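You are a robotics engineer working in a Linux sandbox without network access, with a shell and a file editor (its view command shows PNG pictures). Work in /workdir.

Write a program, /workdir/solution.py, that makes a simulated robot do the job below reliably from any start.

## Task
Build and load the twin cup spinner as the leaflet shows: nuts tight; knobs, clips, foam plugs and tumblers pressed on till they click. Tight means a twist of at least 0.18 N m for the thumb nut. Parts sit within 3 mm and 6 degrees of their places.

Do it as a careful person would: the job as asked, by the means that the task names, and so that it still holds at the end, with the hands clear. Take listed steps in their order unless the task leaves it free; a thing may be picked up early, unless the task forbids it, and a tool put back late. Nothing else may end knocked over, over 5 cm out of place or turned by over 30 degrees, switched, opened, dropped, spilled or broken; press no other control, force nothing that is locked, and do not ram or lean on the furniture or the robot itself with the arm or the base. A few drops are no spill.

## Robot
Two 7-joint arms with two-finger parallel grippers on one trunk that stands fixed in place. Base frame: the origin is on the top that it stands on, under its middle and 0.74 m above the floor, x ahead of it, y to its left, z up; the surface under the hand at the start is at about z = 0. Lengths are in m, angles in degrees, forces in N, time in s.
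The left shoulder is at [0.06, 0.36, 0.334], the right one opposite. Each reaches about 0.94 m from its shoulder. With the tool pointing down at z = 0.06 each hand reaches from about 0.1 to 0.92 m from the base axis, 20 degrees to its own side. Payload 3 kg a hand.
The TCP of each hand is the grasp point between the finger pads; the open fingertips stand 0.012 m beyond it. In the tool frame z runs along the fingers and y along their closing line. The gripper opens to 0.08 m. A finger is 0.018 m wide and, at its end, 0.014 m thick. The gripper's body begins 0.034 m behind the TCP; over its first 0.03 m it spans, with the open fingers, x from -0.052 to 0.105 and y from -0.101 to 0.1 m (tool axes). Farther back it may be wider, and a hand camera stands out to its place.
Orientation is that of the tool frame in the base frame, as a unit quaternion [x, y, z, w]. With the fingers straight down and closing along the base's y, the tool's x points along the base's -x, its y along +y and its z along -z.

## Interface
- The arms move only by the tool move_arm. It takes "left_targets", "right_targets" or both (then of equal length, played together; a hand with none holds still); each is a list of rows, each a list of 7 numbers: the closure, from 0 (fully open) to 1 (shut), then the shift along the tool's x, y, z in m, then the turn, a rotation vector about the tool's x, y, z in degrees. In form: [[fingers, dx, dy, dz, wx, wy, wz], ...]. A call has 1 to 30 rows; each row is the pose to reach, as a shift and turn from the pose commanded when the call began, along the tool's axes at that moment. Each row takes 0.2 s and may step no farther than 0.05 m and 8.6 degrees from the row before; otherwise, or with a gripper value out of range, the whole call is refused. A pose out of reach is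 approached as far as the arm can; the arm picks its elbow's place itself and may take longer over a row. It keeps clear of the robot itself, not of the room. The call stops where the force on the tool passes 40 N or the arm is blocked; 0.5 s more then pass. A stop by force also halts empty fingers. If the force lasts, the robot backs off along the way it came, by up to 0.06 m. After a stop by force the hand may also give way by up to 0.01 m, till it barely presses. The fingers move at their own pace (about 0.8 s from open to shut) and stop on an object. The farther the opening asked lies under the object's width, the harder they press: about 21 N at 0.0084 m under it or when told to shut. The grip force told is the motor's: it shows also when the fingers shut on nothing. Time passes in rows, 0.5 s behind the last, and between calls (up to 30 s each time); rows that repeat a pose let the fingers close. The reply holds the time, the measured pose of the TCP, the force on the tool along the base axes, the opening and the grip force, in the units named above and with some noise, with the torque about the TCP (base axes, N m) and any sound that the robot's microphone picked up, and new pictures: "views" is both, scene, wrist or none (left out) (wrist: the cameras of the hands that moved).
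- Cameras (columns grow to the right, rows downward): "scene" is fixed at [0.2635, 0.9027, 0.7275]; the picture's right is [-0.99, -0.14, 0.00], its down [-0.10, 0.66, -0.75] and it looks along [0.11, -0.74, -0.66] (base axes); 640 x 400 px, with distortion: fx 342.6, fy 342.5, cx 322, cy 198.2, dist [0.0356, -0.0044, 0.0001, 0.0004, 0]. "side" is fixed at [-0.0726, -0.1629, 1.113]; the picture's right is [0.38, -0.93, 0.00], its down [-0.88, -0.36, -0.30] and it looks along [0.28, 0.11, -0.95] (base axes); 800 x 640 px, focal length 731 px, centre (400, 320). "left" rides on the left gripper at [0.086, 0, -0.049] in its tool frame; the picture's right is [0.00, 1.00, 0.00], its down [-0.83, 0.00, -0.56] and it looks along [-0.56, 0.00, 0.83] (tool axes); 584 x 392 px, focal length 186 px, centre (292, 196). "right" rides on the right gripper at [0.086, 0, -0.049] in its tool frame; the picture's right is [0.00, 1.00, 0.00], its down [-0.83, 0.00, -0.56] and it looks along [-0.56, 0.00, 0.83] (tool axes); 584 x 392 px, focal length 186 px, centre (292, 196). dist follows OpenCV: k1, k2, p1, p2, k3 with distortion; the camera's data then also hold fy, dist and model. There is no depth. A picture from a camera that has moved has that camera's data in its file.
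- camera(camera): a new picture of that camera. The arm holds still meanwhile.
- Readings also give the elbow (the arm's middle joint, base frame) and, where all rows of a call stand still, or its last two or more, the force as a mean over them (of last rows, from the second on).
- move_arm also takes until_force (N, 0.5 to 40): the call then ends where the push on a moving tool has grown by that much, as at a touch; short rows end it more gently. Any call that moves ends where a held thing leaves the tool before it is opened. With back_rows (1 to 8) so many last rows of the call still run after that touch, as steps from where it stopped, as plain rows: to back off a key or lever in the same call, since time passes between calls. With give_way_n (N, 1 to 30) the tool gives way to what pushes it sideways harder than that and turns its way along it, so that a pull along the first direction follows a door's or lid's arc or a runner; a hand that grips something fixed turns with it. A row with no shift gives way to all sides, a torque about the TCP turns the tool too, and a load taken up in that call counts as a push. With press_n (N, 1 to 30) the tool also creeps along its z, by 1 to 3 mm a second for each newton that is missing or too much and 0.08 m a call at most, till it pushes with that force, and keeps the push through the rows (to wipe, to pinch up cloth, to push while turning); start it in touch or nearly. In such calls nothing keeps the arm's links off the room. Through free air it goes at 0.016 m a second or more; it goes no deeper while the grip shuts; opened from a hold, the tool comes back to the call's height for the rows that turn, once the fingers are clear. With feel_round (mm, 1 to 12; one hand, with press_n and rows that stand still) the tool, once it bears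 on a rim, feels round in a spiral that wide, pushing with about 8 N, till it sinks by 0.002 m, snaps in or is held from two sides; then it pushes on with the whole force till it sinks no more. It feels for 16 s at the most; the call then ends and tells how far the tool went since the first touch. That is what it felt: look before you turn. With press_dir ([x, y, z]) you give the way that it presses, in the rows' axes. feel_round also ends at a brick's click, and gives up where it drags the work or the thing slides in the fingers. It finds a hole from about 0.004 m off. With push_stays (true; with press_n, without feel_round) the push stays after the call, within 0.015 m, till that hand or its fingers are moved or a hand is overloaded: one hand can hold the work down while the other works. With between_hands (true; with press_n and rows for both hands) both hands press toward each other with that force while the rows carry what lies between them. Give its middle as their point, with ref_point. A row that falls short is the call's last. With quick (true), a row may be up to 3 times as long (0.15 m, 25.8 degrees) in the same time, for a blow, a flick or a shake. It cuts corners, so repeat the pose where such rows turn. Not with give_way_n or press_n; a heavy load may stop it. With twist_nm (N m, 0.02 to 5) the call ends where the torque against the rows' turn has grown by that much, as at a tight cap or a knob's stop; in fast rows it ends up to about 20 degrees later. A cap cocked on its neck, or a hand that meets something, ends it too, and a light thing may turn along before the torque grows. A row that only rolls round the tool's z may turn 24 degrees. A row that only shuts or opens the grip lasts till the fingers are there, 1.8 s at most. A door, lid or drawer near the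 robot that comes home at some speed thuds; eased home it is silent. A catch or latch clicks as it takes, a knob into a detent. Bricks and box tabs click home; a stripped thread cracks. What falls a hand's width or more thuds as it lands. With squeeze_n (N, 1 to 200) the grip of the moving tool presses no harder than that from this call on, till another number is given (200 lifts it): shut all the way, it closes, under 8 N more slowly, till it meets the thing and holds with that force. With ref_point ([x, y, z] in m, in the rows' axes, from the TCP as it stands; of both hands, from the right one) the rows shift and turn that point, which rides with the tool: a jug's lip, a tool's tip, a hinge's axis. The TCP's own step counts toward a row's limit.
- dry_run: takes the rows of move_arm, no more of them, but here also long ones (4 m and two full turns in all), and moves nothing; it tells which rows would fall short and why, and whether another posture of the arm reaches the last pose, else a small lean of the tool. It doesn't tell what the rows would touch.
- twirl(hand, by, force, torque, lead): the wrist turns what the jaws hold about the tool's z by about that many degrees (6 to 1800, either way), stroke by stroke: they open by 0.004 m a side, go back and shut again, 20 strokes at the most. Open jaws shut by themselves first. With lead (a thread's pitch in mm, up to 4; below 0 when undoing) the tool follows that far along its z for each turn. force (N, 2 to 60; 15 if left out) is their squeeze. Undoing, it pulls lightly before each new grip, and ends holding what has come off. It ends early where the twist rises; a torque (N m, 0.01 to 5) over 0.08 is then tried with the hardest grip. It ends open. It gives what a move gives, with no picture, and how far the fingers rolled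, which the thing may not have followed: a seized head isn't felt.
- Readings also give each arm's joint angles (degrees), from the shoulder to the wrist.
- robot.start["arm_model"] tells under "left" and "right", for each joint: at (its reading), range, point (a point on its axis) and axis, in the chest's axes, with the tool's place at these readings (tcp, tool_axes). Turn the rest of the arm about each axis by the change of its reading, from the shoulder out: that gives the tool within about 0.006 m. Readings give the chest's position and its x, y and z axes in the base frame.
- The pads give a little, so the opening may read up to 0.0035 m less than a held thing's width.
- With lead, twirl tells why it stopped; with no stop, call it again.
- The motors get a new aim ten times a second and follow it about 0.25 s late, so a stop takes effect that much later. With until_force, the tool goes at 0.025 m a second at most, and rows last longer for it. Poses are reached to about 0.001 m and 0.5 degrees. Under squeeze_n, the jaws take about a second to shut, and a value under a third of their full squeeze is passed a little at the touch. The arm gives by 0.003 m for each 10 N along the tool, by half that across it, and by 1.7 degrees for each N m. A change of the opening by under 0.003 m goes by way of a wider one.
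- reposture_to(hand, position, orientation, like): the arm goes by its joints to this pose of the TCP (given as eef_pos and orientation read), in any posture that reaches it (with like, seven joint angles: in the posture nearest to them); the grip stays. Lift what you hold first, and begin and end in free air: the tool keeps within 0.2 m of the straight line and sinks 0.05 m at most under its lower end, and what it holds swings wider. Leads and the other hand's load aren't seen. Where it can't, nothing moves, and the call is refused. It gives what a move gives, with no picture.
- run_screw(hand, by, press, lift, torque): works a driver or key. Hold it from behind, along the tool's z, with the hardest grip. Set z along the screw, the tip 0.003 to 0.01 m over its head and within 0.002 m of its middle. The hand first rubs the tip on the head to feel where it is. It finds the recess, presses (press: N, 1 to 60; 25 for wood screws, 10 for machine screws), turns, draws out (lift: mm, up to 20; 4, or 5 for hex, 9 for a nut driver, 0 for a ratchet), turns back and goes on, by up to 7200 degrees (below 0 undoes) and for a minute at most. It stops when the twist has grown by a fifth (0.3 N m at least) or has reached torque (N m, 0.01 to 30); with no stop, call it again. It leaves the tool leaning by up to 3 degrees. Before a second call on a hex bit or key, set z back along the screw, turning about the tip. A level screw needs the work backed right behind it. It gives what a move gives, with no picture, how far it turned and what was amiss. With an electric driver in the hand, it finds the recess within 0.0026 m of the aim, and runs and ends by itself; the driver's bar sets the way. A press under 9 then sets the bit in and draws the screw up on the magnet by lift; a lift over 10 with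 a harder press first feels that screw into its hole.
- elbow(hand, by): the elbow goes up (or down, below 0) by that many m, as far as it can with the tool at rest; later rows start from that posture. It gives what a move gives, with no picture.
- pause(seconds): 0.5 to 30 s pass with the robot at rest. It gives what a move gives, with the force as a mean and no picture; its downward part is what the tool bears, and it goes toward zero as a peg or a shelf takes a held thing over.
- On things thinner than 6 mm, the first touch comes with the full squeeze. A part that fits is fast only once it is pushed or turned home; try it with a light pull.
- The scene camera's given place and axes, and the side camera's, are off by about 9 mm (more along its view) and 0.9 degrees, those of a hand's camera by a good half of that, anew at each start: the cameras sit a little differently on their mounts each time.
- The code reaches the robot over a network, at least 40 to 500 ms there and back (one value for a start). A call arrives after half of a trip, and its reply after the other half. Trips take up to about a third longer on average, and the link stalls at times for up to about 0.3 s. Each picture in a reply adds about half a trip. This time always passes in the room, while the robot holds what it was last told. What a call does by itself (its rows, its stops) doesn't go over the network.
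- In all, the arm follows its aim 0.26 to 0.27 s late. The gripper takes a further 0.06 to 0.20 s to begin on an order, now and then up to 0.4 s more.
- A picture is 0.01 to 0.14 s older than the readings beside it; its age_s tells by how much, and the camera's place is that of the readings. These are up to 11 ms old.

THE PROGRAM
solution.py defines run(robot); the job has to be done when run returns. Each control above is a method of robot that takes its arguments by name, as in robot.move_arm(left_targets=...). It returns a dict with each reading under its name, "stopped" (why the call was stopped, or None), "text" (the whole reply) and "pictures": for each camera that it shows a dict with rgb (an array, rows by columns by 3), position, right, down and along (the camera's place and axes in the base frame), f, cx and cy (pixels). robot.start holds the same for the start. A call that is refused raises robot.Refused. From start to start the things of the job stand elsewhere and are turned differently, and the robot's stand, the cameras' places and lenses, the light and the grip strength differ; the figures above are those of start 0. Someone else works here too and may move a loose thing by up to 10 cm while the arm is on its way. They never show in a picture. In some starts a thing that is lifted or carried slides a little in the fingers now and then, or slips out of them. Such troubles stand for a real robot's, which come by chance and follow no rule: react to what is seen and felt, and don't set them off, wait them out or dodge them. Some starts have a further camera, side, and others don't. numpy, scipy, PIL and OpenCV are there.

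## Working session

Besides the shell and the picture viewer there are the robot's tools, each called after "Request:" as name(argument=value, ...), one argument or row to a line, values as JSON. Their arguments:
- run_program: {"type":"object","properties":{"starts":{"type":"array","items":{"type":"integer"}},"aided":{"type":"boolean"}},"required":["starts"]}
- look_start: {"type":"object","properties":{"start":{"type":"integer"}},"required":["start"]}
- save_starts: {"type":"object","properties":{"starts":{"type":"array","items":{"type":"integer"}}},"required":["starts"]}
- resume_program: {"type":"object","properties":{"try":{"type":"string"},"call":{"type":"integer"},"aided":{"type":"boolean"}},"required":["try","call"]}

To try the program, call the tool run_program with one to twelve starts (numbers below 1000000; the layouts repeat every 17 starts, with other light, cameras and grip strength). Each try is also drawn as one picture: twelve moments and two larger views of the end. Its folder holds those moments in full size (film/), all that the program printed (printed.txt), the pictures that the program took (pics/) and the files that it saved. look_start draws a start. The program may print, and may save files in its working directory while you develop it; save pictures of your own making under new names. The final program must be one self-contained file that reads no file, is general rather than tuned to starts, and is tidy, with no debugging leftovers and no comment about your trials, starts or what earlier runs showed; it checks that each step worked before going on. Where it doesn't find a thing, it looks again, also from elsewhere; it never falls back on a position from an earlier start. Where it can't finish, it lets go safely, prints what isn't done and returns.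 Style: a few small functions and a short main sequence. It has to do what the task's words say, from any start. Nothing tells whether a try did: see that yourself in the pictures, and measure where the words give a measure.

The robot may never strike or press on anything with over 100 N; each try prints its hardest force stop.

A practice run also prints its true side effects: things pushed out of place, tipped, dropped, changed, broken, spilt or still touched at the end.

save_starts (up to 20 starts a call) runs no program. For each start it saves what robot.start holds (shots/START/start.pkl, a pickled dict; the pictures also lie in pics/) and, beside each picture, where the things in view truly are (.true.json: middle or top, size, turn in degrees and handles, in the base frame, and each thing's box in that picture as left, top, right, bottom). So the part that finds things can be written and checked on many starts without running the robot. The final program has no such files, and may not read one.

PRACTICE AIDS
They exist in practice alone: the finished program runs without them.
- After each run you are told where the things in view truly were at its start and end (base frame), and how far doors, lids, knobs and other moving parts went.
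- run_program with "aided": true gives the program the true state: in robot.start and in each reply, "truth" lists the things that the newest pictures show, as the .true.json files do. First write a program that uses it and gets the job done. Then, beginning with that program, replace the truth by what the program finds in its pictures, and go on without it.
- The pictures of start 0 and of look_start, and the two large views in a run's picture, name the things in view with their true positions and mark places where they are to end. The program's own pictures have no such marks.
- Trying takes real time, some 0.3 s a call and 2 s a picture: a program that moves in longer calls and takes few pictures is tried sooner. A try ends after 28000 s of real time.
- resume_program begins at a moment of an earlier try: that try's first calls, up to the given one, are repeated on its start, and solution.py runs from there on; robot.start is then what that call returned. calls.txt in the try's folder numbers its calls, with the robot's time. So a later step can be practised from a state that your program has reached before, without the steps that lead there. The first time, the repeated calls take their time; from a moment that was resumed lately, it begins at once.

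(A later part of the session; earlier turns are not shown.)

```bash
cd /workdir; cat src/50_vision.py src/60_plan.py
```

```text
# ---------------------------------------------------------------- seeing

ON_BENCH = (8, 8, 0, 0, 0, 8)  # how far a fit may shift and turn a thing


COLOURS = {  # tests on the tints of red and blue and on the lightness
    'gold': lambda r, b, light: (r > 0.02) & (b < -0.09) & (r < 0.03 - b),
    'red': lambda r, b, light: (r > 0.4) & (b < 0.22 * r) & (b > -0.5 * r),
    'pink': lambda r, b, light: (r > 0.25) & (b > 0.22 * r),
    'green': lambda r, b, light: (r < -0.15) & (b < -0.1),
    'blue': lambda r, b, light: (b - r > 0.09) & (r < 0) & (b > 0),
    'black': lambda r, b, light: (light < -0.5) & (np.hypot(r, b) < 0.16),
    'white': lambda r, b, light: (light > -0.9) & (np.hypot(r, b) < 0.08),
}


def grain(tones):
    """Per pixel, how plainly an edge passes, with twice its normal's angle as the phase."""
    smooth = cv2.GaussianBlur(tones, (0, 0), 0.7)
    dx, dy = (cv2.Sobel(smooth, -1, k, 1 - k, scale=1 / 8) for k in (1, 0))
    xx, xy, yy = (cv2.GaussianBlur(a @ np.ones(3, np.float32), (0, 0), 0.8) for a in (dx * dx, dx * dy, dy * dy))
    return (xx - yy + 2j * xy) / (xx + yy + 0.05)


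def facing(normals):
    """What to multiply the grain by, so that edges with these normals count as one."""
    return (normals[..., 0] - 1j * normals[..., 1]) ** 2


class Picture:
    """A hand camera's picture and where the hand was."""

    def __init__(self, arm, shot):
        self.arm, self.gap, self.rgb, self.focal = arm, arm.gap, shot['rgb'], shot['f']
        self.middle = np.array([shot['cx'], shot['cy']]) - 0.5
        self.tool = axes_pose(np.zeros(3), unit(np.array(shot['right'])), unit(np.array(shot['along']))) @ inv(CAMERA)
        self.tool[:3, 3] = arm.pose[:3, 3]
        half = arm.gap / 2
        fingers = [Solid(12, y, z) for thick, z in ((18, (-12, 14)), (33, (-36, -8)))
                   for y in mirrored((half - 1.5, half + thick))]
        self.hand = Thing('hand', Shape(Solid(25, 105, (-100, -32)), *fingers), self.tool)

    @property
    def camera(self):
        return self.tool @ self.arm.mount

    @cached_property
    def tones(self):
        return np.sqrt(self.rgb.astype(np.float32) + 4)

    @cached_property
    def grain(self):
        return grain(self.tones)

    @cached_property
    def clear(self):
        """Per pixel, whether the view goes past the hand."""
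        rows, columns = np.mgrid[2:self.rgb.shape[0]:4, 2:self.rgb.shape[1]:4]
        rays = np.c_[(np.c_[columns.ravel(), rows.ravel()] - self.middle) / self.focal, np.ones(rows.size)]
        seen = self.shows(apply(self.camera, 300 * rays)).reshape(rows.shape)
        return cv2.resize(seen.astype(np.float32), self.rgb.shape[1::-1])

    @cached_property
    def tints(self):
        """Per pixel, the logarithms of red and of blue against green, and of the lightness, all against the bench."""
        red, green, blue = np.log(cv2.GaussianBlur(self.rgb.astype(np.float32), (0, 0), 0.8) + 8).transpose(2, 0, 1)
        tints = np.dstack([red - green, blue - green, (red + green + blue) / 3])
        upper = tints[:300:4, ::4].reshape(-1, 3)
        return tints - np.median(upper[norm(upper[:, :2], axis=1) < 0.25], 0)

    def project(self, points):
        local = apply(inv(self.camera), points)
        return self.focal * local[..., :2] / np.maximum(local[..., 2:], 1) + self.middle

    def sample(self, field, pixels):
        columns, rows = np.moveaxis(np.rint(pixels).astype(int), -1, 0)
        return field[rows.clip(0, field.shape[0] - 1), columns.clip(0, field.shape[1] - 1)]

    def shows(self, points, hiders=()):
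        """Which points lie in the picture, with neither the hand nor these things in front."""
        pixels, eye = self.project(points), self.camera[:3, 3]
        seen = ((pixels > 4) & (pixels < np.array(self.rgb.shape[1::-1]) - 5)).all(1)
        rays = unit(points - eye)
        for thing in (self.hand, *hiders):
            to_local, offset = inv(thing.pose), thing.centre - eye
            near = seen & (offset @ offset - (rays @ offset) ** 2 < norm(thing.shape.size / 2) ** 2)
            if near.any():
                seen[near] = ~thing.shape.hides(apply(to_local, points[near]), apply(to_local, eye)[0])
        return seen

    def outline(self, shape, place, hiders=()):
        """The visible edge points of a shape at a place, with their pixels and normals in the picture."""
        points, tangents = shape.edges(apply(inv(place), self.camera[:3, 3])[0])
        points, tangents = apply(place, points), tangents @ place[:3, :3].T
        seen = self.shows(points, hiders)
        return self.trace(points[seen], tangents[seen])

    def pads(self):
        """The same for the sharp edges of the dark pads on the hand's own fingers."""
        points = np.array([(9, y, 8.95) for y in np.arange(1.5, 8, 0.5)] + [(9, 9.35, z) for z in np.arange(-4.5, 8)])
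        points, tangents = points + self.gap / 2 * Y, np.where(points[:, 2:] > 8, Y, Z)
        return self.trace(apply(self.tool, np.vstack([points, points * (1, -1, 1)])),
                          np.vstack([tangents, tangents]) @ self.tool[:3, :3].T)

    def trace(self, points, tangents):
        pixels = self.project(points)
        return points, pixels, unit(self.project(points + tangents) - pixels)[:, ::-1] * (1, -1)

    def edge_offsets(self, pixels, normals, reach):
        """How far along each normal the likeliest edge lies, and how plain it is (0 to 1)."""
        steps = np.arange(-reach - 2, reach + 2.1, 0.5)
        line = pixels[:, None] + steps[:, None] * normals[:, None]
        beside = (normals[:, ::-1] * (1, -1))[:, None]
        profile = sum(cv2.remap(self.tones, (line + k * beside).astype(np.float32), None, cv2.INTER_CUBIC,
                                borderMode=cv2.BORDER_REPLICATE) for k in (-1, 0, 1)) / 3
        slope = norm(cv2.filter2D(profile, -1, np.array([[-0.1, -0.3, -0.35, 0, 0.35, 0.3, 0.1]])), axis=2)
        before, here, after = slope[:, 3:-5], slope[:, 4:-4], slope[:, 5:-3]
        merit = np.where((here >= before) & (here > after), np.minimum(here, 2), 0)
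        best = np.arange(len(merit)), (merit * np.exp(-1.4 * (steps[4:-4] / reach) ** 2)).argmax(1)
        fine = (before - after)[best] / 4 / np.minimum((before - 2 * here + after)[best], -1e-6)
        return steps[4:-4][best[1]] + fine.clip(-0.5, 0.5), ((merit[best] - 0.1) / 0.5).clip(0, 1)


def fit(thing, pictures, play=ON_BENCH, hiders=(), reaches=(5, 3, 2, 1.5), axes=np.eye(3), calibrate=()):
    """Moves a thing with its riders, and the mounts of the listed arms' cameras, till its edges match the pictures.

    Returns the share of its edges that is found there."""
    play = np.r_[play, [5, 5, 5, 0.6, 0.6, 0.6] * len(calibrate)]
    total, found = np.zeros(len(play)), 0.0
    for reach in reaches:
        rows, offsets, weights, centre = [], [], [], thing.centre
        for picture, piece in itertools.product(pictures, [thing] + thing.riders + [None] * bool(calibrate and reach < 6)):
            points, pixels, normals = picture.pads() if piece is None else picture.outline(
                piece.shape, piece.pose, [hider for hider in hiders if hider is not piece])
            if len(points) < 8:
                continue
            camera = picture.camera
            local = apply(inv(camera), points)
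            pull = np.c_[normals, -(normals * local[:, :2]).sum(1) / local[:, 2]] * picture.focal / local[:, 2:]
            world = pull @ camera[:3, :3].T * (piece is not None)
            mount = -np.c_[pull, np.radians(np.cross(local, pull))]
            rows.append(np.hstack([world @ axes, np.radians(np.cross(points - centre, world)) @ axes]
                                  + [mount * (arm is picture.arm) for arm in calibrate]) * play)
            offset, weight = picture.edge_offsets(pixels, normals, reach)
            offsets.append(offset), weights.append(weight)
        if not rows:
            return 0.0
        rows, offsets, weights = map(np.concatenate, (rows, offsets, weights))
        step = np.zeros(len(play))
        for _ in range(8):
            trust = weights / (1 + ((offsets - rows @ step) * 4 / reach) ** 2)
            step = np.linalg.solve(rows.T * trust @ rows + np.eye(len(play)), rows.T @ (trust * offsets) - total)
        total += step
        found = np.mean(weights * np.exp(-(offsets - rows @ step) ** 2))
        shift, turn, *mounts = (step * play).reshape(-1, 3)
        thing.pose = pose(axes @ shift) @ turn_about(centre, axes @ turn) @ thing.pose
        for k, arm in enumerate(calibrate):
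            arm.mount = arm.mount @ pose(*mounts[2 * k:2 * k + 2])
    return found


def likeness(thing, pictures, hiders=()):
    """How well a thing's edges and colours match the pictures (0 to 1); None if they show too little of it."""
    edges, colours = [], []
    for picture in pictures:
        points, pixels, normals = picture.outline(thing.shape, thing.pose, hiders)
        edges.append((picture.sample(picture.grain, pixels) * facing(normals)).real)
        for colour, points in thing.shape.patches:
            points = points[~thing.shape.hides(points, apply(inv(thing.pose), picture.camera[:3, 3])[0])]
            points = apply(thing.pose, points)
            tints = picture.sample(picture.tints, picture.project(points[picture.shows(points, hiders)]))
            colours.append((colour, COLOURS[colour](*tints.T)))
    shares = [np.concatenate([hits for c, hits in colours if c == colour]) for colour in {c for c, _ in colours}]
    edges = np.concatenate(edges)
    if len(edges) < 25 or not any(map(len, shares)):
        return None
    return edges.mean() * min(1.0, *(hits.mean() / 0.55 for hits in shares if len(hits)))


class Overhead:
    """Pictures of a patch of the bench, merged into views from straight above for any height."""

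    def __init__(self, pictures, low, high, step=3.0):
        self.pictures, self.step, self.layers = pictures, step, {}
        self.grid = np.stack(np.meshgrid(*(np.arange(a, b, step) for a, b in zip(low, high)), 0), -1)[:, :, 0]

    def layer(self, height, colour=None):
        """The share of the pictures that show this colour at this height, or else the grain there."""
        if (height, colour) not in self.layers:
            points, total, weights = self.grid + height * Z, 0, 1e-3
            for picture in self.pictures:
                pixels = picture.project(points).astype(np.float32)
                weight = cv2.remap(picture.clear, pixels, None, cv2.INTER_LINEAR)
                weight *= (300 / norm(points - picture.camera[:3, 3], axis=-1)) ** 2
                view = cv2.remap(picture.tints if colour else picture.tones, pixels, None, cv2.INTER_LINEAR)
                total = total + weight * (COLOURS[colour](*view.transpose(2, 0, 1)) if colour else grain(view))
                weights = weights + weight
            self.layers[height, colour] = (total / (weights + 0.15)).astype(np.float32 if colour else np.complex64)
        return self.layers[height, colour]

    def gather(self, points, cells, colour=None):
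        """The layers' values at these points (rows) round each cell (columns)."""
        offsets = np.rint(points[:, :2] / self.step).astype(int) @ (1, self.grid.shape[1])
        return np.array([self.layer(height, colour).take(cells + offset, mode='clip')
                         for height, offset in zip(np.rint(points[:, 2] / 5) * 5, offsets)])

    def places(self, shape, rest, yaws, count):
        """The poses in which a shape, resting so, best matches from above."""
        points, tangents = shape.edges(apply(inv(rest), 3000 * Z)[0])
        up, tangents = rest[2, :3], tangents @ rest[:3, :3].T
        top = np.flatnonzero((abs(tangents[:, 2]) < 0.2) & (shape.distance(points + 2.5 * up) > 0.05))
        top = top[::len(top) // 90 + 1]
        points, normals = apply(rest, points[top]), np.cross(tangents[top], Z)
        colour, patch = min(shape.patches, key=lambda entry: entry[0] in ('white', 'black'))
        patch = apply(rest, patch[~shape.hides(patch, apply(inv(rest), 3000 * Z)[0])])
        patch = patch[::len(patch) // 12 + 1]
        reach = int(norm(points[:, :2], axis=1).max() / self.step) + 1
        busy = cv2.blur(abs(self.layer(np.rint(points[:, 2].max() / 5) * 5)), (2 * reach, 2 * reach))
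        cells, found = np.flatnonzero(busy > 0.04), []
        for yaw in yaws:
            turn = pose(turn=yaw * Z)
            score = self.gather(apply(turn, patch), cells, colour).mean(0)
            near, score = cells[score > 0.3], score[score > 0.3].clip(max=0.6)
            score *= (facing(apply(turn, normals)) @ self.gather(apply(turn, points), near)).real / len(points)
            found += [(score[k], near[k], turn) for k in np.argsort(-score)[:60] if score[k] > 0.04]
        places, probes = [], shape.skin[::len(shape.skin) // 40 + 1]
        for score, cell, turn in sorted(found, key=lambda entry: -entry[0])[:600]:
            place = turn @ rest
            place[:3, 3] += self.grid.reshape(-1, 3)[cell]
            if len(places) < count and all(shape.distance(apply(inv(p) @ place, probes)).max() > 8 for p in places):
                places.append(place)
        return places


def overlap(thing, others):
    points = np.vstack([thing.shape.skin[::3], [solid.centre for solid in thing.shape.solids]])
    return clearance(apply(thing.pose, points)[None], others)[0] < -3 or any(
        norm(thing.centre - other.centre) < 15 for other in others)


def search(shape, view, known, count=1, rests=(np.eye(4),), span=360, least=0.25):
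    """The best matches of a shape that stand clear of the known things and of each other."""
    matches = []
    for rest in rests:
        yaws = np.arange(0, span, np.degrees(2 * view.step / norm(shape.size[:2]) * 1.5)) if span else [0]
        for place in view.places(shape, rest, yaws, 2 * count + 4):
            thing = Thing('match', shape, place)
            if not overlap(thing, known):
                fit(thing, view.pictures, hiders=known, reaches=(1.3 * view.step, 3, 2))
                matches.append((likeness(thing, view.pictures, known) or 0, thing))
    found = []
    for score, thing in sorted(matches, key=lambda match: -match[0]):
        thing.score = score
        if score > least and len(found) < count and not overlap(thing, known + found):
            found.append(thing)
    return found



# ---------------------------------------------------------------- planning a move

SET_DOWN = 8 * Z


class Way:
    """Tool poses from free air down to a part or its place, the posture to start in, and the fingers' opening."""

    def __init__(self, site, k, arm, cost, posture):
        self.part, self.grasp, self.path, self.gap = site.part, site.holds[site.groups[k]], site.paths[k], site.gaps[k]
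        self.arm, self.cost, self.posture, self.entry = arm, cost, posture, site.entry
        self.place = site.seats[k] @ inv(self.grasp.tool)


def raised(tools, heights):
    tools = np.array(tools)
    tools[..., 2, 3] += heights
    return tools


def lifts(cell, tools, part, lowest):
    """How far to rise from these poses so that hand and load pass over whatever stands near."""
    near = [thing for thing in cell.parts if thing.pose is not None and thing is not part
            and norm((thing.centre - tools[:, :3, 3].mean(0))[:2]) < 260]
    ceiling = max([apply(thing.pose, thing.shape.corners)[:, 2].max() for thing in near] + [20]) + 25
    return np.maximum(ceiling - np.minimum(apply(tools, hand_points(40)[::12])[..., 2].min(1), lowest), 55)


def hand_costs(cell, paths, gaps, part):
    """What it costs to bring the hand along each path, for want of room; infinite if there is too little."""
    flat = [thing for thing in cell.obstacles(part) if thing.name in ('bench', 'plate')]
    others = [thing for thing in cell.obstacles(part) if thing not in flat]
    costs = np.full(len(paths), np.inf)
    for gap in set(gaps):
        live = np.flatnonzero((gaps == gap) & (paths[:, -1, 2, 2] < 0.05) & (abs(paths[:, -1, 2, 1]) < 0.5))
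        for stride, steps in ((9, [-1]), (1, [-1]), (2, range(1, paths.shape[1] - 1))):
            for chunk in np.array_split(live, len(live) * len(steps) // (60 * stride) + 1) if len(live) else ():
                points = apply(paths[chunk][:, steps], hand_points(gap)[::stride]).reshape(len(chunk), -1, 3)
                room = clearance(points, others)
                cost = np.where((room > 1.5) & (clearance(points, flat) > 1.5), 4 * np.maximum(10 - room, 0), np.inf)
                costs[chunk] = cost if stride == 9 else np.maximum(costs[chunk], cost)
            live = live[np.isfinite(costs[live])]
    return costs


def usable_grasps(part):
    """The grasps in which the hand touches the part with its pads alone."""
    return [grasp for grasp in part.kind.grasps
            if part.shape.distance(apply(grasp.tool, hand_points(grasp.width + 5))).min() > 1.8]


class Site:
    """The paths by which a hand gets at a part in some pose: down, then against the entry, then round by a sweep."""

    def __init__(self, cell, part, holds, place, entry=0 * Z, sweep=0):
        seats = (place @ part.kind.turns @ np.array([grasp.tool for grasp in holds])[:, None]).reshape(-1, 4, 4)
        self.part, self.holds, self.seats, self.entry = part, holds, seats, entry
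        self.groups = np.repeat(np.arange(len(holds)), len(part.kind.turns))
        entries = pose(entry) @ seats
        heights = lifts(cell, entries, part, apply(pose(entry) @ place, part.shape.skin)[:, 2].min())
        stops = [raised(entries, height) for height in (heights, (heights + 22) / 2, 22, 0)]
        stops += [pose(entry / 2) @ seats, seats] if entry.any() else []
        stops += [turn_about(place[:3, 3], -turn * Z) @ seats for turn in np.linspace(0, sweep, 5)[1:] if sweep]
        self.paths, self.gaps = np.stack(stops, 1), np.array([grasp.width + 7.0 for grasp in holds])[self.groups]
        self.costs = hand_costs(cell, self.paths, self.gaps, part)
        if not entry.any():
            roomy = np.flatnonzero(np.isfinite(self.costs))
            roomy = roomy[hand_costs(cell, self.paths[roomy], self.gaps[roomy] + 9, part) < self.costs[roomy] + 12]
            self.gaps[roomy] += 9
            self.costs[roomy] -= 12
        self.costs += np.array([grasp.cost / 2 for grasp in holds])[self.groups]
        for tool in cell.failures:
            apart = (inv(tool) @ self.paths[:, 3] - np.eye(4))[:, :3] / (0.6, 0.6, 0.6, 30)
            self.costs += 70 * np.exp(-(apart ** 2).sum((1, 2)))
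        self.open = set(self.groups[np.isfinite(self.costs)])

    def ways(self, arm, wanted=None):
        """An arm's ways along the open paths, with any grasp or with the wanted ones."""
        live = np.flatnonzero(np.isfinite(self.costs) & np.isin(self.groups, list(wanted or self.open)))
        costs, postures, which = arm.ways(self.paths[live], self.costs[live], self.groups[live])
        return [Way(self, k, arm, cost, posture) for k, cost, posture in zip(live[which], costs, postures)]


def nearest(ways):
    return min(ways, key=lambda way: way.cost + distance_in_joints(way.posture, way.arm.posture), default=None)


def plan_move(cell, source, target):
    """The cheapest move from one site to another by either arm: its cost and its two ways, which may be None."""
    best, shared = (np.inf, None, None), source.open & target.open
    for arm in sorted(cell.arms, key=lambda arm: abs(norm((target.paths[0, -1, :3, 3] - arm.points[1])[:2]) - 480)):
        takes = source.ways(arm, shared) if shared and best[0] > 80 else []
        puts = target.ways(arm, {source.holds.index(way.grasp) for way in takes}) if takes else []
        if puts:
            first, last = (np.array([way.posture for way in ways]) for ways in (takes, puts))
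            costs = np.array([[a.cost + b.cost if a.grasp is b.grasp else np.inf for b in puts] for a in takes])
            costs += distance_in_joints(first[:, None], last) + 0.3 * distance_in_joints(first, arm.posture)[:, None]
            i, j = np.unravel_index(costs.argmin(), costs.shape)
            best = min(best, (costs[i, j], takes[i], puts[j]), key=lambda move: move[0])
    return best


def free_places(cell, part, near):
    """Poses in which a part could rest on a free spot of the bench, those near a point first."""
    spots = np.array(list(itertools.product(range(180, 620, 30), range(-900, 700, 30), [25.0])))
    others = [thing for thing in cell.obstacles(part) if thing.name != 'bench']
    room = clearance(spots[:, None] - 22 * Z, others, norm(part.shape.size[:2]) / 2)
    spots, taken = spots[room > 12][np.argsort((norm(spots - near, axis=1) - 8 * room)[room > 12])], []
    for spot in spots * (1, 1, 0):
        if len(taken) < 8 and all(norm(spot - other) > 110 for other in taken):
            taken.append(spot)
            for rest, yaw in itertools.product(part.kind.rests, range(0, 360 // part.kind.folds, 45)):
                place = pose(spot, yaw * Z) @ rest
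                yield pose((spot - apply(place, part.shape.centre)[0]) * (1, 1, 0)) @ place


def plan_relay(cell, source, target):
    """The first of two moves by way of a free spot, for a part that no single grasp gets to its place."""
    part = source.part
    within_reach = all(any(site.ways(arm) for arm in cell.arms) for site in (source, target))
    for place in free_places(cell, part, (part.centre + target.seats[0, :3, 3]) / 2) if within_reach else ():
        relay = Site(cell, part, source.holds, place)
        if source.open & relay.open and plan_move(cell, relay, target)[1]:
            move = plan_move(cell, source, Site(cell, part, source.holds, place, SET_DOWN))
            if move[1]:
                return move
    return np.inf, None, None


def plan_aside(cell, part):
    """A move that takes one of a part's loose neighbours out of the way."""
    loose = [other for other in cell.parts if other.place is None and 0 < norm(other.centre - part.centre) < 170]
    for other in sorted(loose, key=lambda other: norm(other.centre - part.centre) - other.shape.size[2]):
        source = Site(cell, other, usable_grasps(other), other.pose)
        for place in free_places(cell, other, other.centre) if source.open else ():
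            if norm(place[:3, 3] - part.centre) > 180:
                move = plan_move(cell, source, Site(cell, other, source.holds, place, SET_DOWN))
                if move[1]:
                    return move
    return np.inf, None, None


def plan_strokes(cell, nut, seat):
    """The way to a nut that leaves the hand the widest sweep, and that sweep."""
    holds = [Grasp(pose(turn=turn * Z) @ grasp.tool, grasp.width, grasp.cost)
             for grasp in usable_grasps(nut) for turn in (0, 7.5)]
    for sweep in (75, 60, 45, 30, 15):
        site = Site(cell, nut, holds, seat, NUT_TRAVEL * Z, sweep)
        way = nearest([way for arm in cell.arms for way in site.ways(arm)])
        if way:
            return way, sweep
    raise Trouble('no hand can turn the nut')
```

```bash
cd /workdir; cat src/70_survey.py src/90_main.py
```

```text
# ---------------------------------------------------------------- looking round

def look(arm):
    return Picture(arm, arm.cell.robot.camera(camera=arm.name)['pictures'][arm.name])


def view(arms, eye, target):
    """A picture of a target from this eye, by whichever of the arms gets there best; None if none does."""
    sight = unit(target - eye)
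    camera = axes_pose(eye, unit(np.cross(sight, Y + 0.01)), sight)
    tools = np.array([camera @ pose(turn=roll * Z) @ inv(pose(CAMERA[:3, 3], -22 * Y)) for roll in range(0, 360, 20)])
    options = [(arm, *arm.best_posture(tools)) for arm in arms if not arm.load]
    for arm, _, posture, tool in sorted(options, key=lambda o: o[1] + distance_in_joints(o[0].other.posture, o[0].other.home)):
        if posture is not None:
            try:
                arm.go(posture, tool)
                return look(arm)
            except Trouble as trouble:
                print('Looking from elsewhere:', trouble)
    return None


def views(arms, centre, stations, count):
    """So many pictures from stations round a centre, each given by the eye's offset and the target's."""
    pictures = (view(arms, centre + station[:3], centre + (*station[3:], 0)) for station in np.array(stations, float))
    found = list(itertools.islice(filter(None, pictures), count))
    if not found:
        raise Trouble('no camera gets there')
    return found


def block(name, x, y, top):
    return Thing(name, Shape(Solid(x, y, (0, top))), pose())


def edge_response(pictures, lines, along):
    """How plainly each line (a row of points on the bench) shows as an edge."""
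    total, count, points = 0, 20, lines.reshape(-1, 3)
    for picture in pictures:
        seen = picture.shows(points) & (norm(points - picture.camera[:3, 3], axis=1) < 850)
        pixels = picture.project(points)
        response = -(picture.sample(picture.grain, pixels) * facing(unit(picture.project(points + along) - pixels))).real
        total, count = (a + b.reshape(len(lines), -1).sum(1) for a, b in ((total, response * seen), (count, seen)))
    return total / count


def find_walls(cell, pictures):
    """Takes a wall to stand behind the bench's far edge and beside its right one; near by, where no edge shows."""
    middle = cell.plate.pose[:3, 3] * (1, 1, 0)
    for name, outward, along, span, offsets in (('back', X, Y, (220, 700), np.r_[-600:-230:15, 230:600:15]),
                                                ('side', -Y, X, (430, 800), np.r_[-300:330:15])):
        distances = np.arange(*span, 2.0)
        response = edge_response(pictures, middle + distances[:, None, None] * outward + offsets[:, None] * along, along)
        distance = distances[response.argmax()] if response.max() > 0.15 else span[0]
        cell.room[name] = Thing('wall', WALL, axes_pose(middle + distance * outward, outward, Z))


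def find_plate(cell):
    """Looks the bench over from high up and returns the pictures once they show the plate."""
    pictures = []
    for x, y in ((330, 0), (330, 300), (480, -150)):
        for arm, side in zip(cell.arms, (100, -330)):
            pictures += filter(None, [view([arm], np.array([x, y + side, 420.0]), np.array([x + 20, y + side, 0.0]))])
        found = search(PLATE, Overhead(pictures, (0, -900), (800, 700), 6), [], least=0.2) if pictures else []
        if found:
            cell.plate.pose = found[0].pose
            return pictures
    raise Trouble('the plate was not found')


def calibrate(cell, pictures):
    """Finds the cameras' mounts and the plate's pose together, and settles which end of the plate is which."""
    trials = []
    for start in (cell.plate.pose, cell.plate.pose @ pose(turn=180 * Z)):
        cell.plate.pose = start
        for arm in cell.arms:
            arm.mount = CAMERA
        found = fit(cell.plate, pictures, (8, 8, 0, 0, 0, 4), reaches=(10, 7, 5, 3, 2, 1.5, 1.5), calibrate=cell.arms)
        trials.append((found, cell.plate.pose, [arm.mount for arm in cell.arms]))
    found, cell.plate.pose, mounts = max(trials, key=lambda trial: trial[0])
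    for arm, mount in zip(cell.arms, mounts):
        arm.mount = mount
    if found < 0.3:
        raise Trouble('the plate does not match its model')


def find_leaflet(cell, pictures):
    middle, rests = cell.plate.pose[:2, 3], [pose(turn=yaw * Z) @ LEAN for yaw in (-4, 0, 4)]
    found = search(LEAFLET, Overhead(pictures, middle + (0, -300), middle + (400, 300), 5), [cell.plate], 1, rests, 0)
    if not found:
        raise Trouble('the leaflet was not found')
    cell.room['leaflet'] = Thing('leaflet', LEAFLET_STAND, found[0].pose)


def find_parts(cell, overheads, rests=slice(1)):
    """Looks in views from above for the parts that are astray, resting in the chosen ways."""
    for name in SEARCH_ORDER:
        kind, wanted = KINDS[name], [part for part in cell.parts if part.astray and part.name == name]
        known = cell.standing(cell.room.get('rack'))
        found, span = [], 0 if kind.folds == ROUND and rests == slice(1) else 360 // min(kind.folds, 2)
        for overhead in overheads if wanted else ():
            found += search(kind.shape, overhead, known + found, len(wanted), kind.rests[rests], span, 0.6 * kind.likeness)
            if sum(match.score > 0.8 * kind.likeness for match in found) >= len(wanted):
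                overheads = sorted(overheads, key=lambda other: other is not overhead)
                break
        for part, match in zip(wanted, sorted(found, key=lambda match: -match.score)):
            part.pose, part.astray = match.pose, False


def scan_sides(cell, shift=0):
    """Views from above of the bench on either side of the plate."""
    overheads = []
    for side in (1, -1):
        centre = np.array([360 + shift, cell.plate.pose[1, 3] + 370 * side, 0])
        stations = np.array([(0, -170, 265, 0, -40), (-20, -20, 335, 0, 0), (-110, 60, 280, -70, 0),
                             (90, 50, 280, 60, 0), (190, -30, 290, 190, 0)]) * (1, side, 1, 1, side)
        overheads.append(Overhead(views(cell.arms, centre, stations, 5), (60, centre[1] - 290), (740, centre[1] + 290)))
    return overheads


def survey(cell):
    """Finds the plate, the walls, the leaflet and all the parts."""
    cell.room = {'unseen': block('unseen', (100, 2000), 2000, 135), 'leaflet': block('leaflet', (400, 2000), 2000, 280),
                 'back': block('wall', (680, 2000), 2000, 2000), 'side': block('wall', 2000, (-2000, -530), 2000)}
    cell.choose_homes()
    pictures = find_plate(cell)
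    x, y = cell.plate.pose[:2, 3]
    find_walls(cell, pictures)
    pictures += views(cell.arms, np.array([x, y, 0]), [(0, dy, 380, 0, -450) for dy in (-60, 40, -160, 140)], 1)
    find_walls(cell, pictures)
    cell.room['leaflet'] = block('leaflet', (x + 200, 2000), (y - 300, y + 300), 270)
    stations = np.array([(-30, 60, 260, 0, 0), (50, -100, 240, 0, 0), (-80, 200, 240, 0, 50), (0, 280, 260, 0, 60),
                         (-60, -40, 300, 0, 0), (40, 140, 300, 0, 0)])
    close = [picture for arm, side in zip(cell.arms, (1, -1))
             for picture in views([arm], np.array([x, y, 0]), stations * (1, side, 1, 1, side), 3)]
    calibrate(cell, close)
    find_leaflet(cell, close)
    cell.parts = [Part(name) for name, _ in leaflet_steps()]
    for shift in (0, -50):
        overheads = scan_sides(cell, shift)
        pictures += [picture for overhead in overheads for picture in overhead.pictures]
        find_walls(cell, pictures)
        find_parts(cell, overheads + [Overhead(close, (60, y - 200), (740, y + 200))])
        if not any(part.astray for part in cell.parts):
            break
    else:
        raise Trouble('not found: ' + ', '.join(part.name for part in cell.parts if part.astray))
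    first, second = (part.pose for part in cell.parts if 'arm' in part.name)
    cell.room['rack'] = Thing('rack', RACK, pose((second - first)[:3, 3] / 2 - first[2, 3] * Z) @ first)
    del cell.room['unseen']
    cell.choose_homes()


def seek(cell, part):
    """Finds a part that has been moved or dropped: near where it last was, or else anywhere on the bench."""
    centre = part.centre * (1, 1, 0)
    cell.room['unseen'] = block('unseen', centre[0] + np.array([-200, 200]), centre[1] + np.array([-200, 200]), 135)
    stations = [(0, 0, 270, 0, 0), (-110, 50, 250, -20, 0), (70, -100, 250, 0, -20), (70, 110, 250, 0, 20),
                (-80, -110, 270, 0, 0), (150, 0, 290, 30, 0), (0, 200, 300, 0, 30), (0, -200, 300, 0, -30)]
    try:
        for wide in (False, True):
            overheads = scan_sides(cell) if wide else [
                Overhead(views(cell.arms, centre, stations, 4), centre[:2] - 240, centre[:2] + 240)]
            find_parts(cell, overheads)
            if not part.astray:
                return
    finally:
        del cell.room['unseen']
    raise Trouble(f'the {part.name} is lost')


# ---------------------------------------------------------------- the job

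def plan_pick(cell, name, goal, entry):
    """Ways to take a loose part of a kind and to bring it to its goal, or else to a spot on the way there."""
    loose = [part for part in cell.parts if part.name == name and part.place is None]
    holds = usable_grasps(loose[0])
    sites = [(Site(cell, part, holds, part.pose), Site(cell, part, holds, goal, entry)) for part in loose]
    _, first, second = min((plan_move(cell, *pair) for pair in sites), key=lambda move: move[0])
    if first:
        return first, second, True
    detours = itertools.chain((plan_relay(cell, *pair) for pair in sites), (plan_aside(cell, part) for part in loose))
    for _, first, second in detours:
        if first:
            return first, second, False
    raise Trouble(f'no hand can bring the {name} to its place')


def plan_put(arm, goal=None, entry=None):
    """A way to bring the load, held as it is, to its goal, or else to a free spot."""
    cell, part = arm.cell, arm.load
    holds = [Grasp(inv(arm.hold), arm.held_gap + 1, 0)]
    places = ((place, SET_DOWN) for place in free_places(cell, part, arm.pose[:3, 3]))
    for place, way_in in itertools.chain([(goal, entry)] if goal is not None else [], places):
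        way = nearest(Site(cell, part, holds, place, way_in).ways(arm))
        if way:
            return way, place is goal
    raise Trouble(f'there is nowhere to put the {part.name}')


def recover(cell):
    """Gets the hands back to free air, and notes a load that is gone."""
    for arm in cell.arms:
        if arm.load and abs(arm.gap - arm.held_gap) > 4:
            arm.load.pose, arm.load.astray, arm.load = arm.pose @ arm.hold, True, None
        elif arm.trail and not arm.load and arm.read('grasp_force') > 5:
            arm.jaws(arm.gap + 8)
        back_out(arm)


def persist(cell, action, *arguments):
    """Does something, and tries again after a mishap."""
    for attempt in range(TRIES):
        try:
            recover(cell)
            for part in cell.parts:
                if part.astray:
                    seek(cell, part)
            return action(cell, *arguments)
        except Trouble as trouble:
            if attempt == TRIES - 1:
                raise
            print('Trying again:', trouble)
            cell.failures += [] if cell.attempt is None else [cell.attempt]
        finally:
            cell.attempt = None


def install(cell, name, place):
    """Brings a part of a kind to a place on the plate, if need be by way of the bench, and returns it."""
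    for _ in range(4):
        goal, entry = cell.plate.pose @ place, cell.plate.pose[:3, :3] @ KINDS[name].entry
        holder = next((arm for arm in cell.arms if arm.load), None)
        if holder:
            way, final = plan_put(holder, goal if holder.misses < 2 else None, entry)
        else:
            first, way, final = plan_pick(cell, name, goal, entry)
            take(cell, first)
        if final:
            mount(cell, way)
            return way.part
        set_down(cell, way)
    raise Trouble(f'the {name} cannot be turned the right way')


def withdraw(cell):
    """Sets down what a hand still holds, and takes both hands clear."""
    for arm in cell.arms:
        if arm.load:
            set_down(cell, plan_put(arm)[0])
    for arm in cell.arms:
        arm.park()


def run(robot):
    cell, steps = Cell(robot), leaflet_steps()
    try:
        survey(cell)
        persist(cell, make_room, cell.plate.pose)
        while steps:
            part = persist(cell, install, *steps[0])
            if part.name == 'nut':
                persist(cell, tighten, part)
            del steps[0]
        print('The spinner is built and loaded.')
    except Trouble as trouble:
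        print(f'Stopped: {trouble}. Not done:', ', '.join(name for name, _ in steps))
    try:
        recover(cell)
        withdraw(cell)
    except Trouble as trouble:
        print('The hands are not clear:', trouble)
```

```bash
cd /workdir; cat src/80_skills.py; cat dev/ed.py dev/lg.sh dev/sh.py dev/p1.py dev/pf.py
```

```text
# ---------------------------------------------------------------- handling the parts

def misfit(part, first, second):
    """How far (mm) and by what angle two poses of a part differ; a round part's own turn doesn't count."""
    step = inv(first) @ second
    turn = np.degrees(np.arccos(min(step[2, 2], 1))) if part.kind.folds == ROUND else norm(turn_of(step))
    return np.array([norm(apply(step, part.shape.centre) - part.shape.centre), turn])


def others(cell, *but):
    return [part for part in cell.parts if part not in but and not part.astray]


def refit(thing, picture, hiders, play):
    """Fits a thing on the bench anew and returns the fit. A small change is taken up by half, a large one if it is plain."""
    before, trials = thing.pose, []
    for reaches, handicap in (((3, 2, 1.5), 0), ((9, 6, 4, 2.5, 1.5), 0.04)):
        trials.append((fit(thing, [picture], play, hiders, reaches) - handicap, thing.pose))
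        thing.pose = before
    found, seen = max(trials, key=lambda trial: trial[0])
    if found > 0.25:
        after = raised(seen, (before - seen)[2, 3])
        thing.pose = blend(before, after, 0.5 if (misfit(thing, before, after) < (2, 2)).all() else 1)
    return Thing(thing.name, thing.shape, seen)


def spot(cell, part, picture):
    """Fits a loose part anew, and marks it as astray if it doesn't show."""
    before, hiders = part.pose, others(cell, part)
    score = likeness(refit(part, picture, hiders, (8, 8, 0.7, 0, 0, 8)), [picture], hiders)
    if score is not None and score < 0.4 * part.kind.likeness:
        part.pose, part.astray = before, True
        raise Trouble(f'the {part.name} is not where it was')


def locate_plate(cell, picture):
    refit(cell.plate, picture, others(cell), (4, 4, 0.7, 0, 0, 2))


def imprint(picture, load):
    """The edges of a load that show plainly: their points in its own frame, and what to multiply the grain by."""
    seen = Thing(load.name, load.shape, load.pose)
    fit(seen, [picture], (1, 1, 1, 0, 0, 1), reaches=(4, 2))
    points, pixels, normals = picture.outline(seen.shape, seen.pose)
    pixels += picture.edge_offsets(pixels, normals, 2.5)[0][:, None] * normals
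    local = apply(inv(picture.camera), points)
    local[:, :2] = (pixels - picture.middle) / picture.focal * local[:, 2:]
    plain = np.flatnonzero((picture.sample(picture.grain, pixels) * facing(normals)).real > 0.4)
    plain = plain[::len(plain) // 120 + 1]
    return apply(inv(load.pose) @ picture.camera, local[plain]), facing(normals[plain])


def find_slide(arm, picture):
    """The slide in the fingers that best explains the picture; none unless one is plainly better than none."""
    points, facings = arm.imprint

    def match(slides):
        pixels = picture.project(apply(picture.tool @ slides @ arm.hold, points))
        return (picture.sample(picture.grain, pixels) * facings).real.sum(-1) / (len(points) + 5)

    steps = np.arange(-15, 16) * 0.8
    shifts = np.array([pose((x, 0, z + 3)) for x, z in itertools.product(steps, steps)])
    best = (match(np.eye(4)) + 0.15, np.eye(4))
    for pitch in np.arange(-18, 18.1, 0.75) if best[0] < 0.75 else ():
        scores = match(shifts @ pose(turn=pitch * Y)) - 0.008 * (norm(shifts[:, :3, 3], axis=1) + abs(pitch))
        best = max(best, (scores.max(), shifts[scores.argmax()] @ pose(turn=pitch * Y)), key=lambda entry: entry[0])
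    return best[1]


def check_hold(arm, picture):
    """Follows the load if it has slid in the fingers."""
    if abs(arm.gap - arm.held_gap) > 4:
        raise Trouble(f'the {arm.load.name} has left the fingers')
    arm.hold = find_slide(arm, picture) @ arm.hold
    arm.load.pose = picture.tool @ arm.hold


def approach(way):
    """Brings the hand to the start of a way."""
    way.arm.cell.attempt = way.path[3]
    way.arm.go(way.posture, way.path[0])


def descend(arm, tool):
    """Goes on gently toward the work, noting the way back."""
    arm.trail.append(arm.pose)
    if not arm.slide(tool, until_force=4):
        raise Trouble(f'the {arm.name} hand met something')


def back_out(arm):
    while arm.trail:
        arm.slide(arm.trail.pop())


def settle(arm, tool, direction):
    """Hops to and fro along a direction till the tool stands squarely on the line through this pose."""
    for _ in range(10):
        error = (tool - arm.pose)[:3, 3]
        along = error @ direction
        if norm(error - along * direction) < 0.5 and norm(turn_of(inv(arm.pose) @ tool)) < 0.5:
            return
        arm.checked(arm.play([pose((np.copysign(1.5, along) - along) * direction) @ tool]))


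def push(arm, direction, force, seat, **options):
    """Presses along a direction till the tool sinks no more or is past its seat; tells whether a click was heard."""
    clicked = False
    for _ in range(12):
        before = arm.pose
        rows = int(np.clip((seat - before)[:3, 3] @ direction / (0.4 * force), 0, 22)) + 6
        reply = arm.still(rows, press_n=force, press_dir=(direction @ before[:3, :3]).tolist(), **options)
        clicked |= bool(re.search('heard:.*(snap|click)', reply['text']))
        if reply['stopped'] or (arm.pose - before)[:3, 3] @ direction < 0.7 or (arm.pose - seat)[:3, 3] @ direction > 3:
            break
    return clicked


def take(cell, way):
    """Picks a part up, steering by what the hand's camera shows."""
    arm, part = way.arm, way.part
    part.pose = way.place
    arm.jaws(way.gap)
    approach(way)
    for height in (22, 0):
        spot(cell, part, look(arm))
        if (misfit(part, way.place, part.pose) > (6, 8)).any():
            raise Trouble(f'the {part.name} stands elsewhere')
        descend(arm, raised(part.pose @ way.grasp.tool, height))
    arm.checked(arm.jaws(0))
    if abs(arm.gap + 1 - way.grasp.width) > 3.5:
        arm.jaws(way.gap)
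        part.astray = True
        raise Trouble(f'the fingers missed the {part.name}')
    slid = inv(arm.pose) @ part.pose @ way.grasp.tool
    arm.hold = pose(slid[:3, 3] * (1, 0, 1), turn_of(slid) * Y) @ inv(way.grasp.tool)
    arm.load, arm.held_gap, arm.misses, arm.trail = part, arm.gap, 0, arm.trail[:1]
    picture = look(arm)
    part.pose = picture.tool @ arm.hold
    arm.imprint = imprint(picture, part)
    back_out(arm)


def bring(cell, way, goal):
    """Carries the load to where it meets its goal, a function, and returns the tool's pose for the seat."""
    arm = way.arm
    approach(way)
    for height in (22, 0, None):
        picture = look(arm)
        check_hold(arm, picture)
        locate_plate(cell, picture)
        seat = goal() @ inv(arm.hold)
        if norm((seat - way.path[-1])[:3, 3]) > 8 or norm(turn_of(inv(seat) @ way.path[-1])) > 6:
            raise Trouble(f'the way for the {way.part.name} has changed')
        if height is not None:
            descend(arm, raised(pose(way.entry) @ seat, height))
    return seat


def release(arm, gap):
    arm.checked(arm.jaws(gap))
    arm.load.pose, arm.load = arm.pose @ arm.hold, None


def set_down(cell, way):
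    """Puts the load on the bench."""
    push(way.arm, -Z, 4, bring(cell, way, lambda: way.place))
    release(way.arm, way.gap)
    way.part.pose = way.place
    back_out(way.arm)


def press_home(arm, kind, direction, seat):
    """Presses the load in, lightly at first and feeling round if it bears on a rim, till it sits at its depth."""
    clicked = push(arm, direction, 4, seat)
    for force, options in ((kind.force, {}), (kind.force, {'feel_round': 4}), (2 * kind.force, {})):
        if (seat - arm.pose)[:3, 3] @ direction > -3:
            clicked |= push(arm, direction, force, seat, **options)
        if abs((seat - arm.pose)[:3, 3] @ direction) < (4 if clicked else 1.8) and clicked >= kind.clicks:
            return
    arm.misses += 1
    raise Trouble(f'the {arm.load.name} did not go home')


def confirm(cell, part, picture):
    locate_plate(cell, picture)
    seen = Thing(part.name, part.shape, part.pose)
    fit(seen, [picture], (2, 2, 2, 2, 2, 2), others(cell, part), (4, 3, 2))
    return misfit(part, part.pose, seen.pose), likeness(seen, [picture], others(cell, part))


def mount(cell, way):
    """Presses the load into its place on the plate and lets go once it sits there."""
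    arm, part, direction = way.arm, way.part, -unit(way.entry)
    place = inv(cell.plate.pose) @ way.place
    seat = bring(cell, way, lambda: cell.plate.pose @ place)
    settle(arm, pose(way.entry) @ seat, direction)
    arm.trail.append(arm.pose)
    press_home(arm, part.kind, direction, seat)
    release(arm, way.gap)
    part.place, part.pose = place, cell.plate.pose @ place
    cell.plate.riders.append(part)
    back_out(arm)
    confirm(cell, part, look(arm))


def stroke(arm, start, sweep, gap):
    """Opens, swings back to the start, grips the nut and turns it; returns the twist at the end."""
    now = arm.pose
    commanded = now @ pose(-(arm.read('force') @ now[:3, :3]) * (0.15, 0.15, 0.3) * (norm(arm.read('force')) > 2))
    back = [commanded] + between(commanded, start, 25, 8.3)
    onward = [start] + between(start, turn_about(start[:3, 3], -sweep * Z) @ start, 25, 8.3)
    closures = [1 - gap / OPEN] * len(back) + [0.8] * (len(onward) + 2)
    arm.checked(arm.play(back + onward + onward[-1:] * 2, closures, commanded))
    if not 22 < arm.gap < 28:
        raise Trouble('the fingers missed the nut')
    return arm.read('torque')[2]


def tighten(cell, nut):
    """Runs a nut down its stud, stroke by stroke, till it is tight."""
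    way, sweep = plan_strokes(cell, nut, pose(-NUT_TRAVEL * Z) @ nut.pose)
    arm, start = way.arm, inv(cell.plate.pose) @ way.place @ way.grasp.tool
    arm.jaws(way.gap)
    approach(way)
    locate_plate(cell, look(arm))
    descend(arm, cell.plate.pose @ start)
    for count in range(1, int(600 * NUT_TRAVEL / sweep)):
        if stroke(arm, cell.plate.pose @ start, sweep, way.gap) > TIGHT:
            nut.place = pose(-NUT_TRAVEL * Z) @ nut.place
            arm.jaws(way.gap)
            return back_out(arm)
        if count % 8 == 0:
            locate_plate(cell, look(arm))
    raise Trouble('the nut does not get tight')


def hand_space():
    """Points in the plate's frame that hand and wrist take up in the usual grasps, grasp by grasp."""
    points = np.vstack([hand_points(40)[::9], cylinder(58, (-250, -130)).skin(45)])
    tools = [pose((x, lane, z), lane / 60 * yaw * Z) @ pose(turn=tilt * Y) @ axes_pose(0 * Z, -np.sign(tilt) * X, -Z)
             for lane in (-60, 60) for x, z, tilt, yaw in ((-170, 30, -36, 25), (-170, 30, -36, -10), (-170, 30, -36, -45),
                                                          (-15, 62, 15, 0), (100, 26, 15, 0), (230, 68, 45, 0))]
    return apply(np.array(tools), points)


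def drag_options(cell, origin):
    """Drags by an end stud that leave the hands more room and the plate near its first pose, the best first."""
    fixed = [thing for thing in cell.obstacles(cell.plate, *cell.parts) if thing.name != 'bench']
    staying = [part for part in cell.parts if part.name not in ('motor', 'bridge', 'nut')]
    space, rim, options = hand_space(), PLATE.solids[0].outline(15)[0], []

    def want(place):
        points = apply(place, space)
        lacks = np.r_[25 - clearance(points, fixed), 8 - clearance(points[[0, 1, 2, 6, 7, 8]], staying)]
        return (np.maximum(lacks, 0) ** 2).sum() / 20

    now = want(cell.plate.pose)
    for stud, dx, dy in itertools.product(STUDS[:2], range(-36, 37, 18), range(-72, 73, 12)) if now > 35 else ():
        shift = np.array([dx, dy, 0.0])
        turn = np.degrees(np.cross(stud, shift) / (DRAG_LEVER ** 2 + stud @ stud))
        place = cell.plate.pose @ pose(shift) @ turn_about(stud, turn)
        near = (misfit(cell.plate, origin, place) < (42, 17)).all()
        if near and clearance(apply(place, rim)[None], cell.standing(cell.plate))[0] > 5:
            options.append((want(place) + norm(shift) / 4 + 35, stud, place))
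    return [option[1:] for option in sorted(options, key=lambda option: option[0]) if option[0] < now]


def drag_plate(cell, way, stud, goal):
    """Eases one end of the plate off the bench by a stud, swings it over and finds the plate anew."""
    arm = way.arm
    arm.jaws(way.gap)
    approach(way)
    locate_plate(cell, look(arm))
    descend(arm, cell.plate.pose @ way.grasp.tool)
    arm.checked(arm.jaws(0))
    before = arm.pose
    if arm.gap > 3:
        arm.play(between(before, raised(before, 7), 4, 2) + between(raised(before, 7), raised(goal @ way.grasp.tool, 7), 5, 2)[:24])
        arm.play([raised(arm.pose, (before - arm.pose)[2, 3])])
    arm.jaws(way.gap)
    motion = arm.pose @ inv(before)
    motion = pose((arm.pose - before)[:3, 3] * (1, 1, 0)) @ turn_about(before[:3, 3], turn_of(motion) * Z)
    cell.plate.pose, arm.trail = motion @ cell.plate.pose, [motion @ arm.trail[0]]
    back_out(arm)
    picture = look(arm)
    trials = [Thing('plate', PLATE, cell.plate.pose @ turn_about(stud, turn * Z)) for turn in np.arange(-10, 10, 0.5)]
    cell.plate.pose = max(trials, key=lambda plate: likeness(plate, [picture], others(cell)) or 0).pose
    locate_plate(cell, picture)


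def make_room(cell, origin):
    """Slides the bare plate a little, held by a stud, if it lies too near a base or the leaflet."""
    for _ in range(2):
        for stud, goal in drag_options(cell, origin)[:12]:
            holds = [grasp for closing in (X, Y) for rise, pitches in ((23, (-15, 0, 15)), (25, (-30, 30)))
                     for grasp in grasps([stud + rise * Z], 6, closing, pitches)]
            way = plan_move(cell, *(Site(cell, cell.plate, holds, place) for place in (cell.plate.pose, goal)))[1]
            if way:
                drag_plate(cell, way, stud, goal)
                break

def sub(f, a, b, n=1):
    f = '/workdir/' + (f if '/' in f else __import__('glob').glob('/workdir/src/%s*' % f)[0][9:]); s = open(f).read()
    assert s.count(a) >= 1, (f, a)
    open(f, 'w').write(s.replace(a, b) if n == 0 else s.replace(a, b, n))
def block(f, start, end, new):
    f = '/workdir/' + (f if '/' in f else __import__('glob').glob('/workdir/src/%s*' % f)[0][9:]); s = open(f).read()
    i = s.index(start); j = s.index(end, i) if end else len(s)
    open(f, 'w').write(s[:i] + new + s[j:])
#!/bin/bash
# lg.sh run from to [grep -v pattern]
awk -v a=$2 -v b=$3 '{n=$1+0; if (n==0) n=last; last=n; if (n>=a && n<=b) print}' /workdir/runs/$1/log.txt | grep -v -E "${4:-^$}" | sed -E 's/ +/ /g; s/\[ /[/g; s/ \]/]/g; s/(\[[-0-9.]+ [0-9.]+ F[0-9]+\]){12}(\[.*\])((\[[-0-9.]+ [0-9.]+ F[0-9]+\]){6})/...\3/' | cut -c1-${W:-190}
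"""sh.py run mode calls... : pictures with the load (mode l), a named part, or all (a) drawn"""
exec(open('/workdir/dev/off.py').read())
P,arms,L=run_looks(sys.argv[1]); mode=sys.argv[2]; ims=[]
for c in map(int,sys.argv[3:]):
    c=min(L,key=lambda k:abs(k-c)); l=L[c]; p=P[c]; parts=parts_of(l)
    for q in parts:
        if q.held: q.pose=p.tool@l['hold']
    if mode=='l' and l['load']: im=draw(p,[q for q in parts if q.held],crop=70,size=400)
    elif mode in 'rl': im=(255*(p.rgb/255.)**.75).astype('u1')
    elif mode=='a': im=draw(p,[q for q in parts if not q.astray]+[Thing('p',PLATE,l['plate'])],1.4)
    else: im=draw(p,[min([q for q in parts if mode in q.name],key=lambda q:norm(q.centre-p.tool[:3,3]))],crop=90,size=400)
    im=np.ascontiguousarray(im); cv2.putText(im,'%d %s'%(c,l['arm'][0]),(3,14),0,.5,(255,255,0),1); ims.append(im)
mont(ims,'/workdir/v/a.png',dict(r=3,a=2).get(mode,4))
exec(open('/workdir/dev/off.py').read())
for k in eval(sys.argv[1]):
    cell=offline_cell(k); t0=time.time(); out=[]
    def drag_plate(cell,way,stud,goal): out.append('DRAG %s %d'%((goal-cell.plate.pose)[:2,3].round(),yaw_of(goal)-yaw_of(cell.plate.pose))); cell.plate.pose=goal
    if len(sys.argv)<3: make_room(cell,cell.plate.pose)
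    fixed=[t for t in cell.obstacles(cell.plate,*cell.parts) if t.name!='bench']; staying=[p for p in cell.parts if p.name not in('motor','bridge','nut')]
    if len(sys.argv)>2: sp=apply(cell.plate.pose,hand_space()); print(clearance(sp,fixed).round(),clearance(sp[[0,1,2,6,7,8]],staying).round())
    for name,place in leaflet_steps():
        goal=cell.plate.pose@place; entry=cell.plate.pose[:3,:3]@KINDS[name].entry; n=name.split()[-1][:3]
        for _ in range(4):
            try: a,b,final=plan_pick(cell,name,goal,entry)
            except Trouble: out.append(n+' NONE'); p=[p for p in cell.parts if p.name==name and p.place is None][0]; break
            p=a.part; p.pose=b.place; out.append('%s %s%d %d/%d%s'%(p.name.split()[-1][:3],a.arm.name[0],a.cost+b.cost,tilt(a.path[0]),tilt(b.path[0]),'' if final else ' REL'))
            if final: break
        else: out.append(n+' NONE4'); p=[p for p in cell.parts if p.name==name and p.place is None][0]
        p.pose=goal; p.place=place
        if name=='nut':
            try: w,s=plan_strokes(cell,p,pose(-6.7*Z)@goal); out[-1]+=' s%d %s%d %d'%(s,w.arm.name[0],w.cost,tilt(w.path[0]))
            except Trouble: out[-1]+=' NOSTROKE'
    print(k,round(time.time()-t0),'|'.join(out),flush=True)
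import sys,re
for l in sys.stdin:
    P=l.strip().split('|'); print(P[0],[p for p in P[1:] if 'NO' in p or 'REL' in p or re.search(r's(15|30)|[lr](1[6-9]|[23]\d)\d',p)] if len(P)>5 else '')
```

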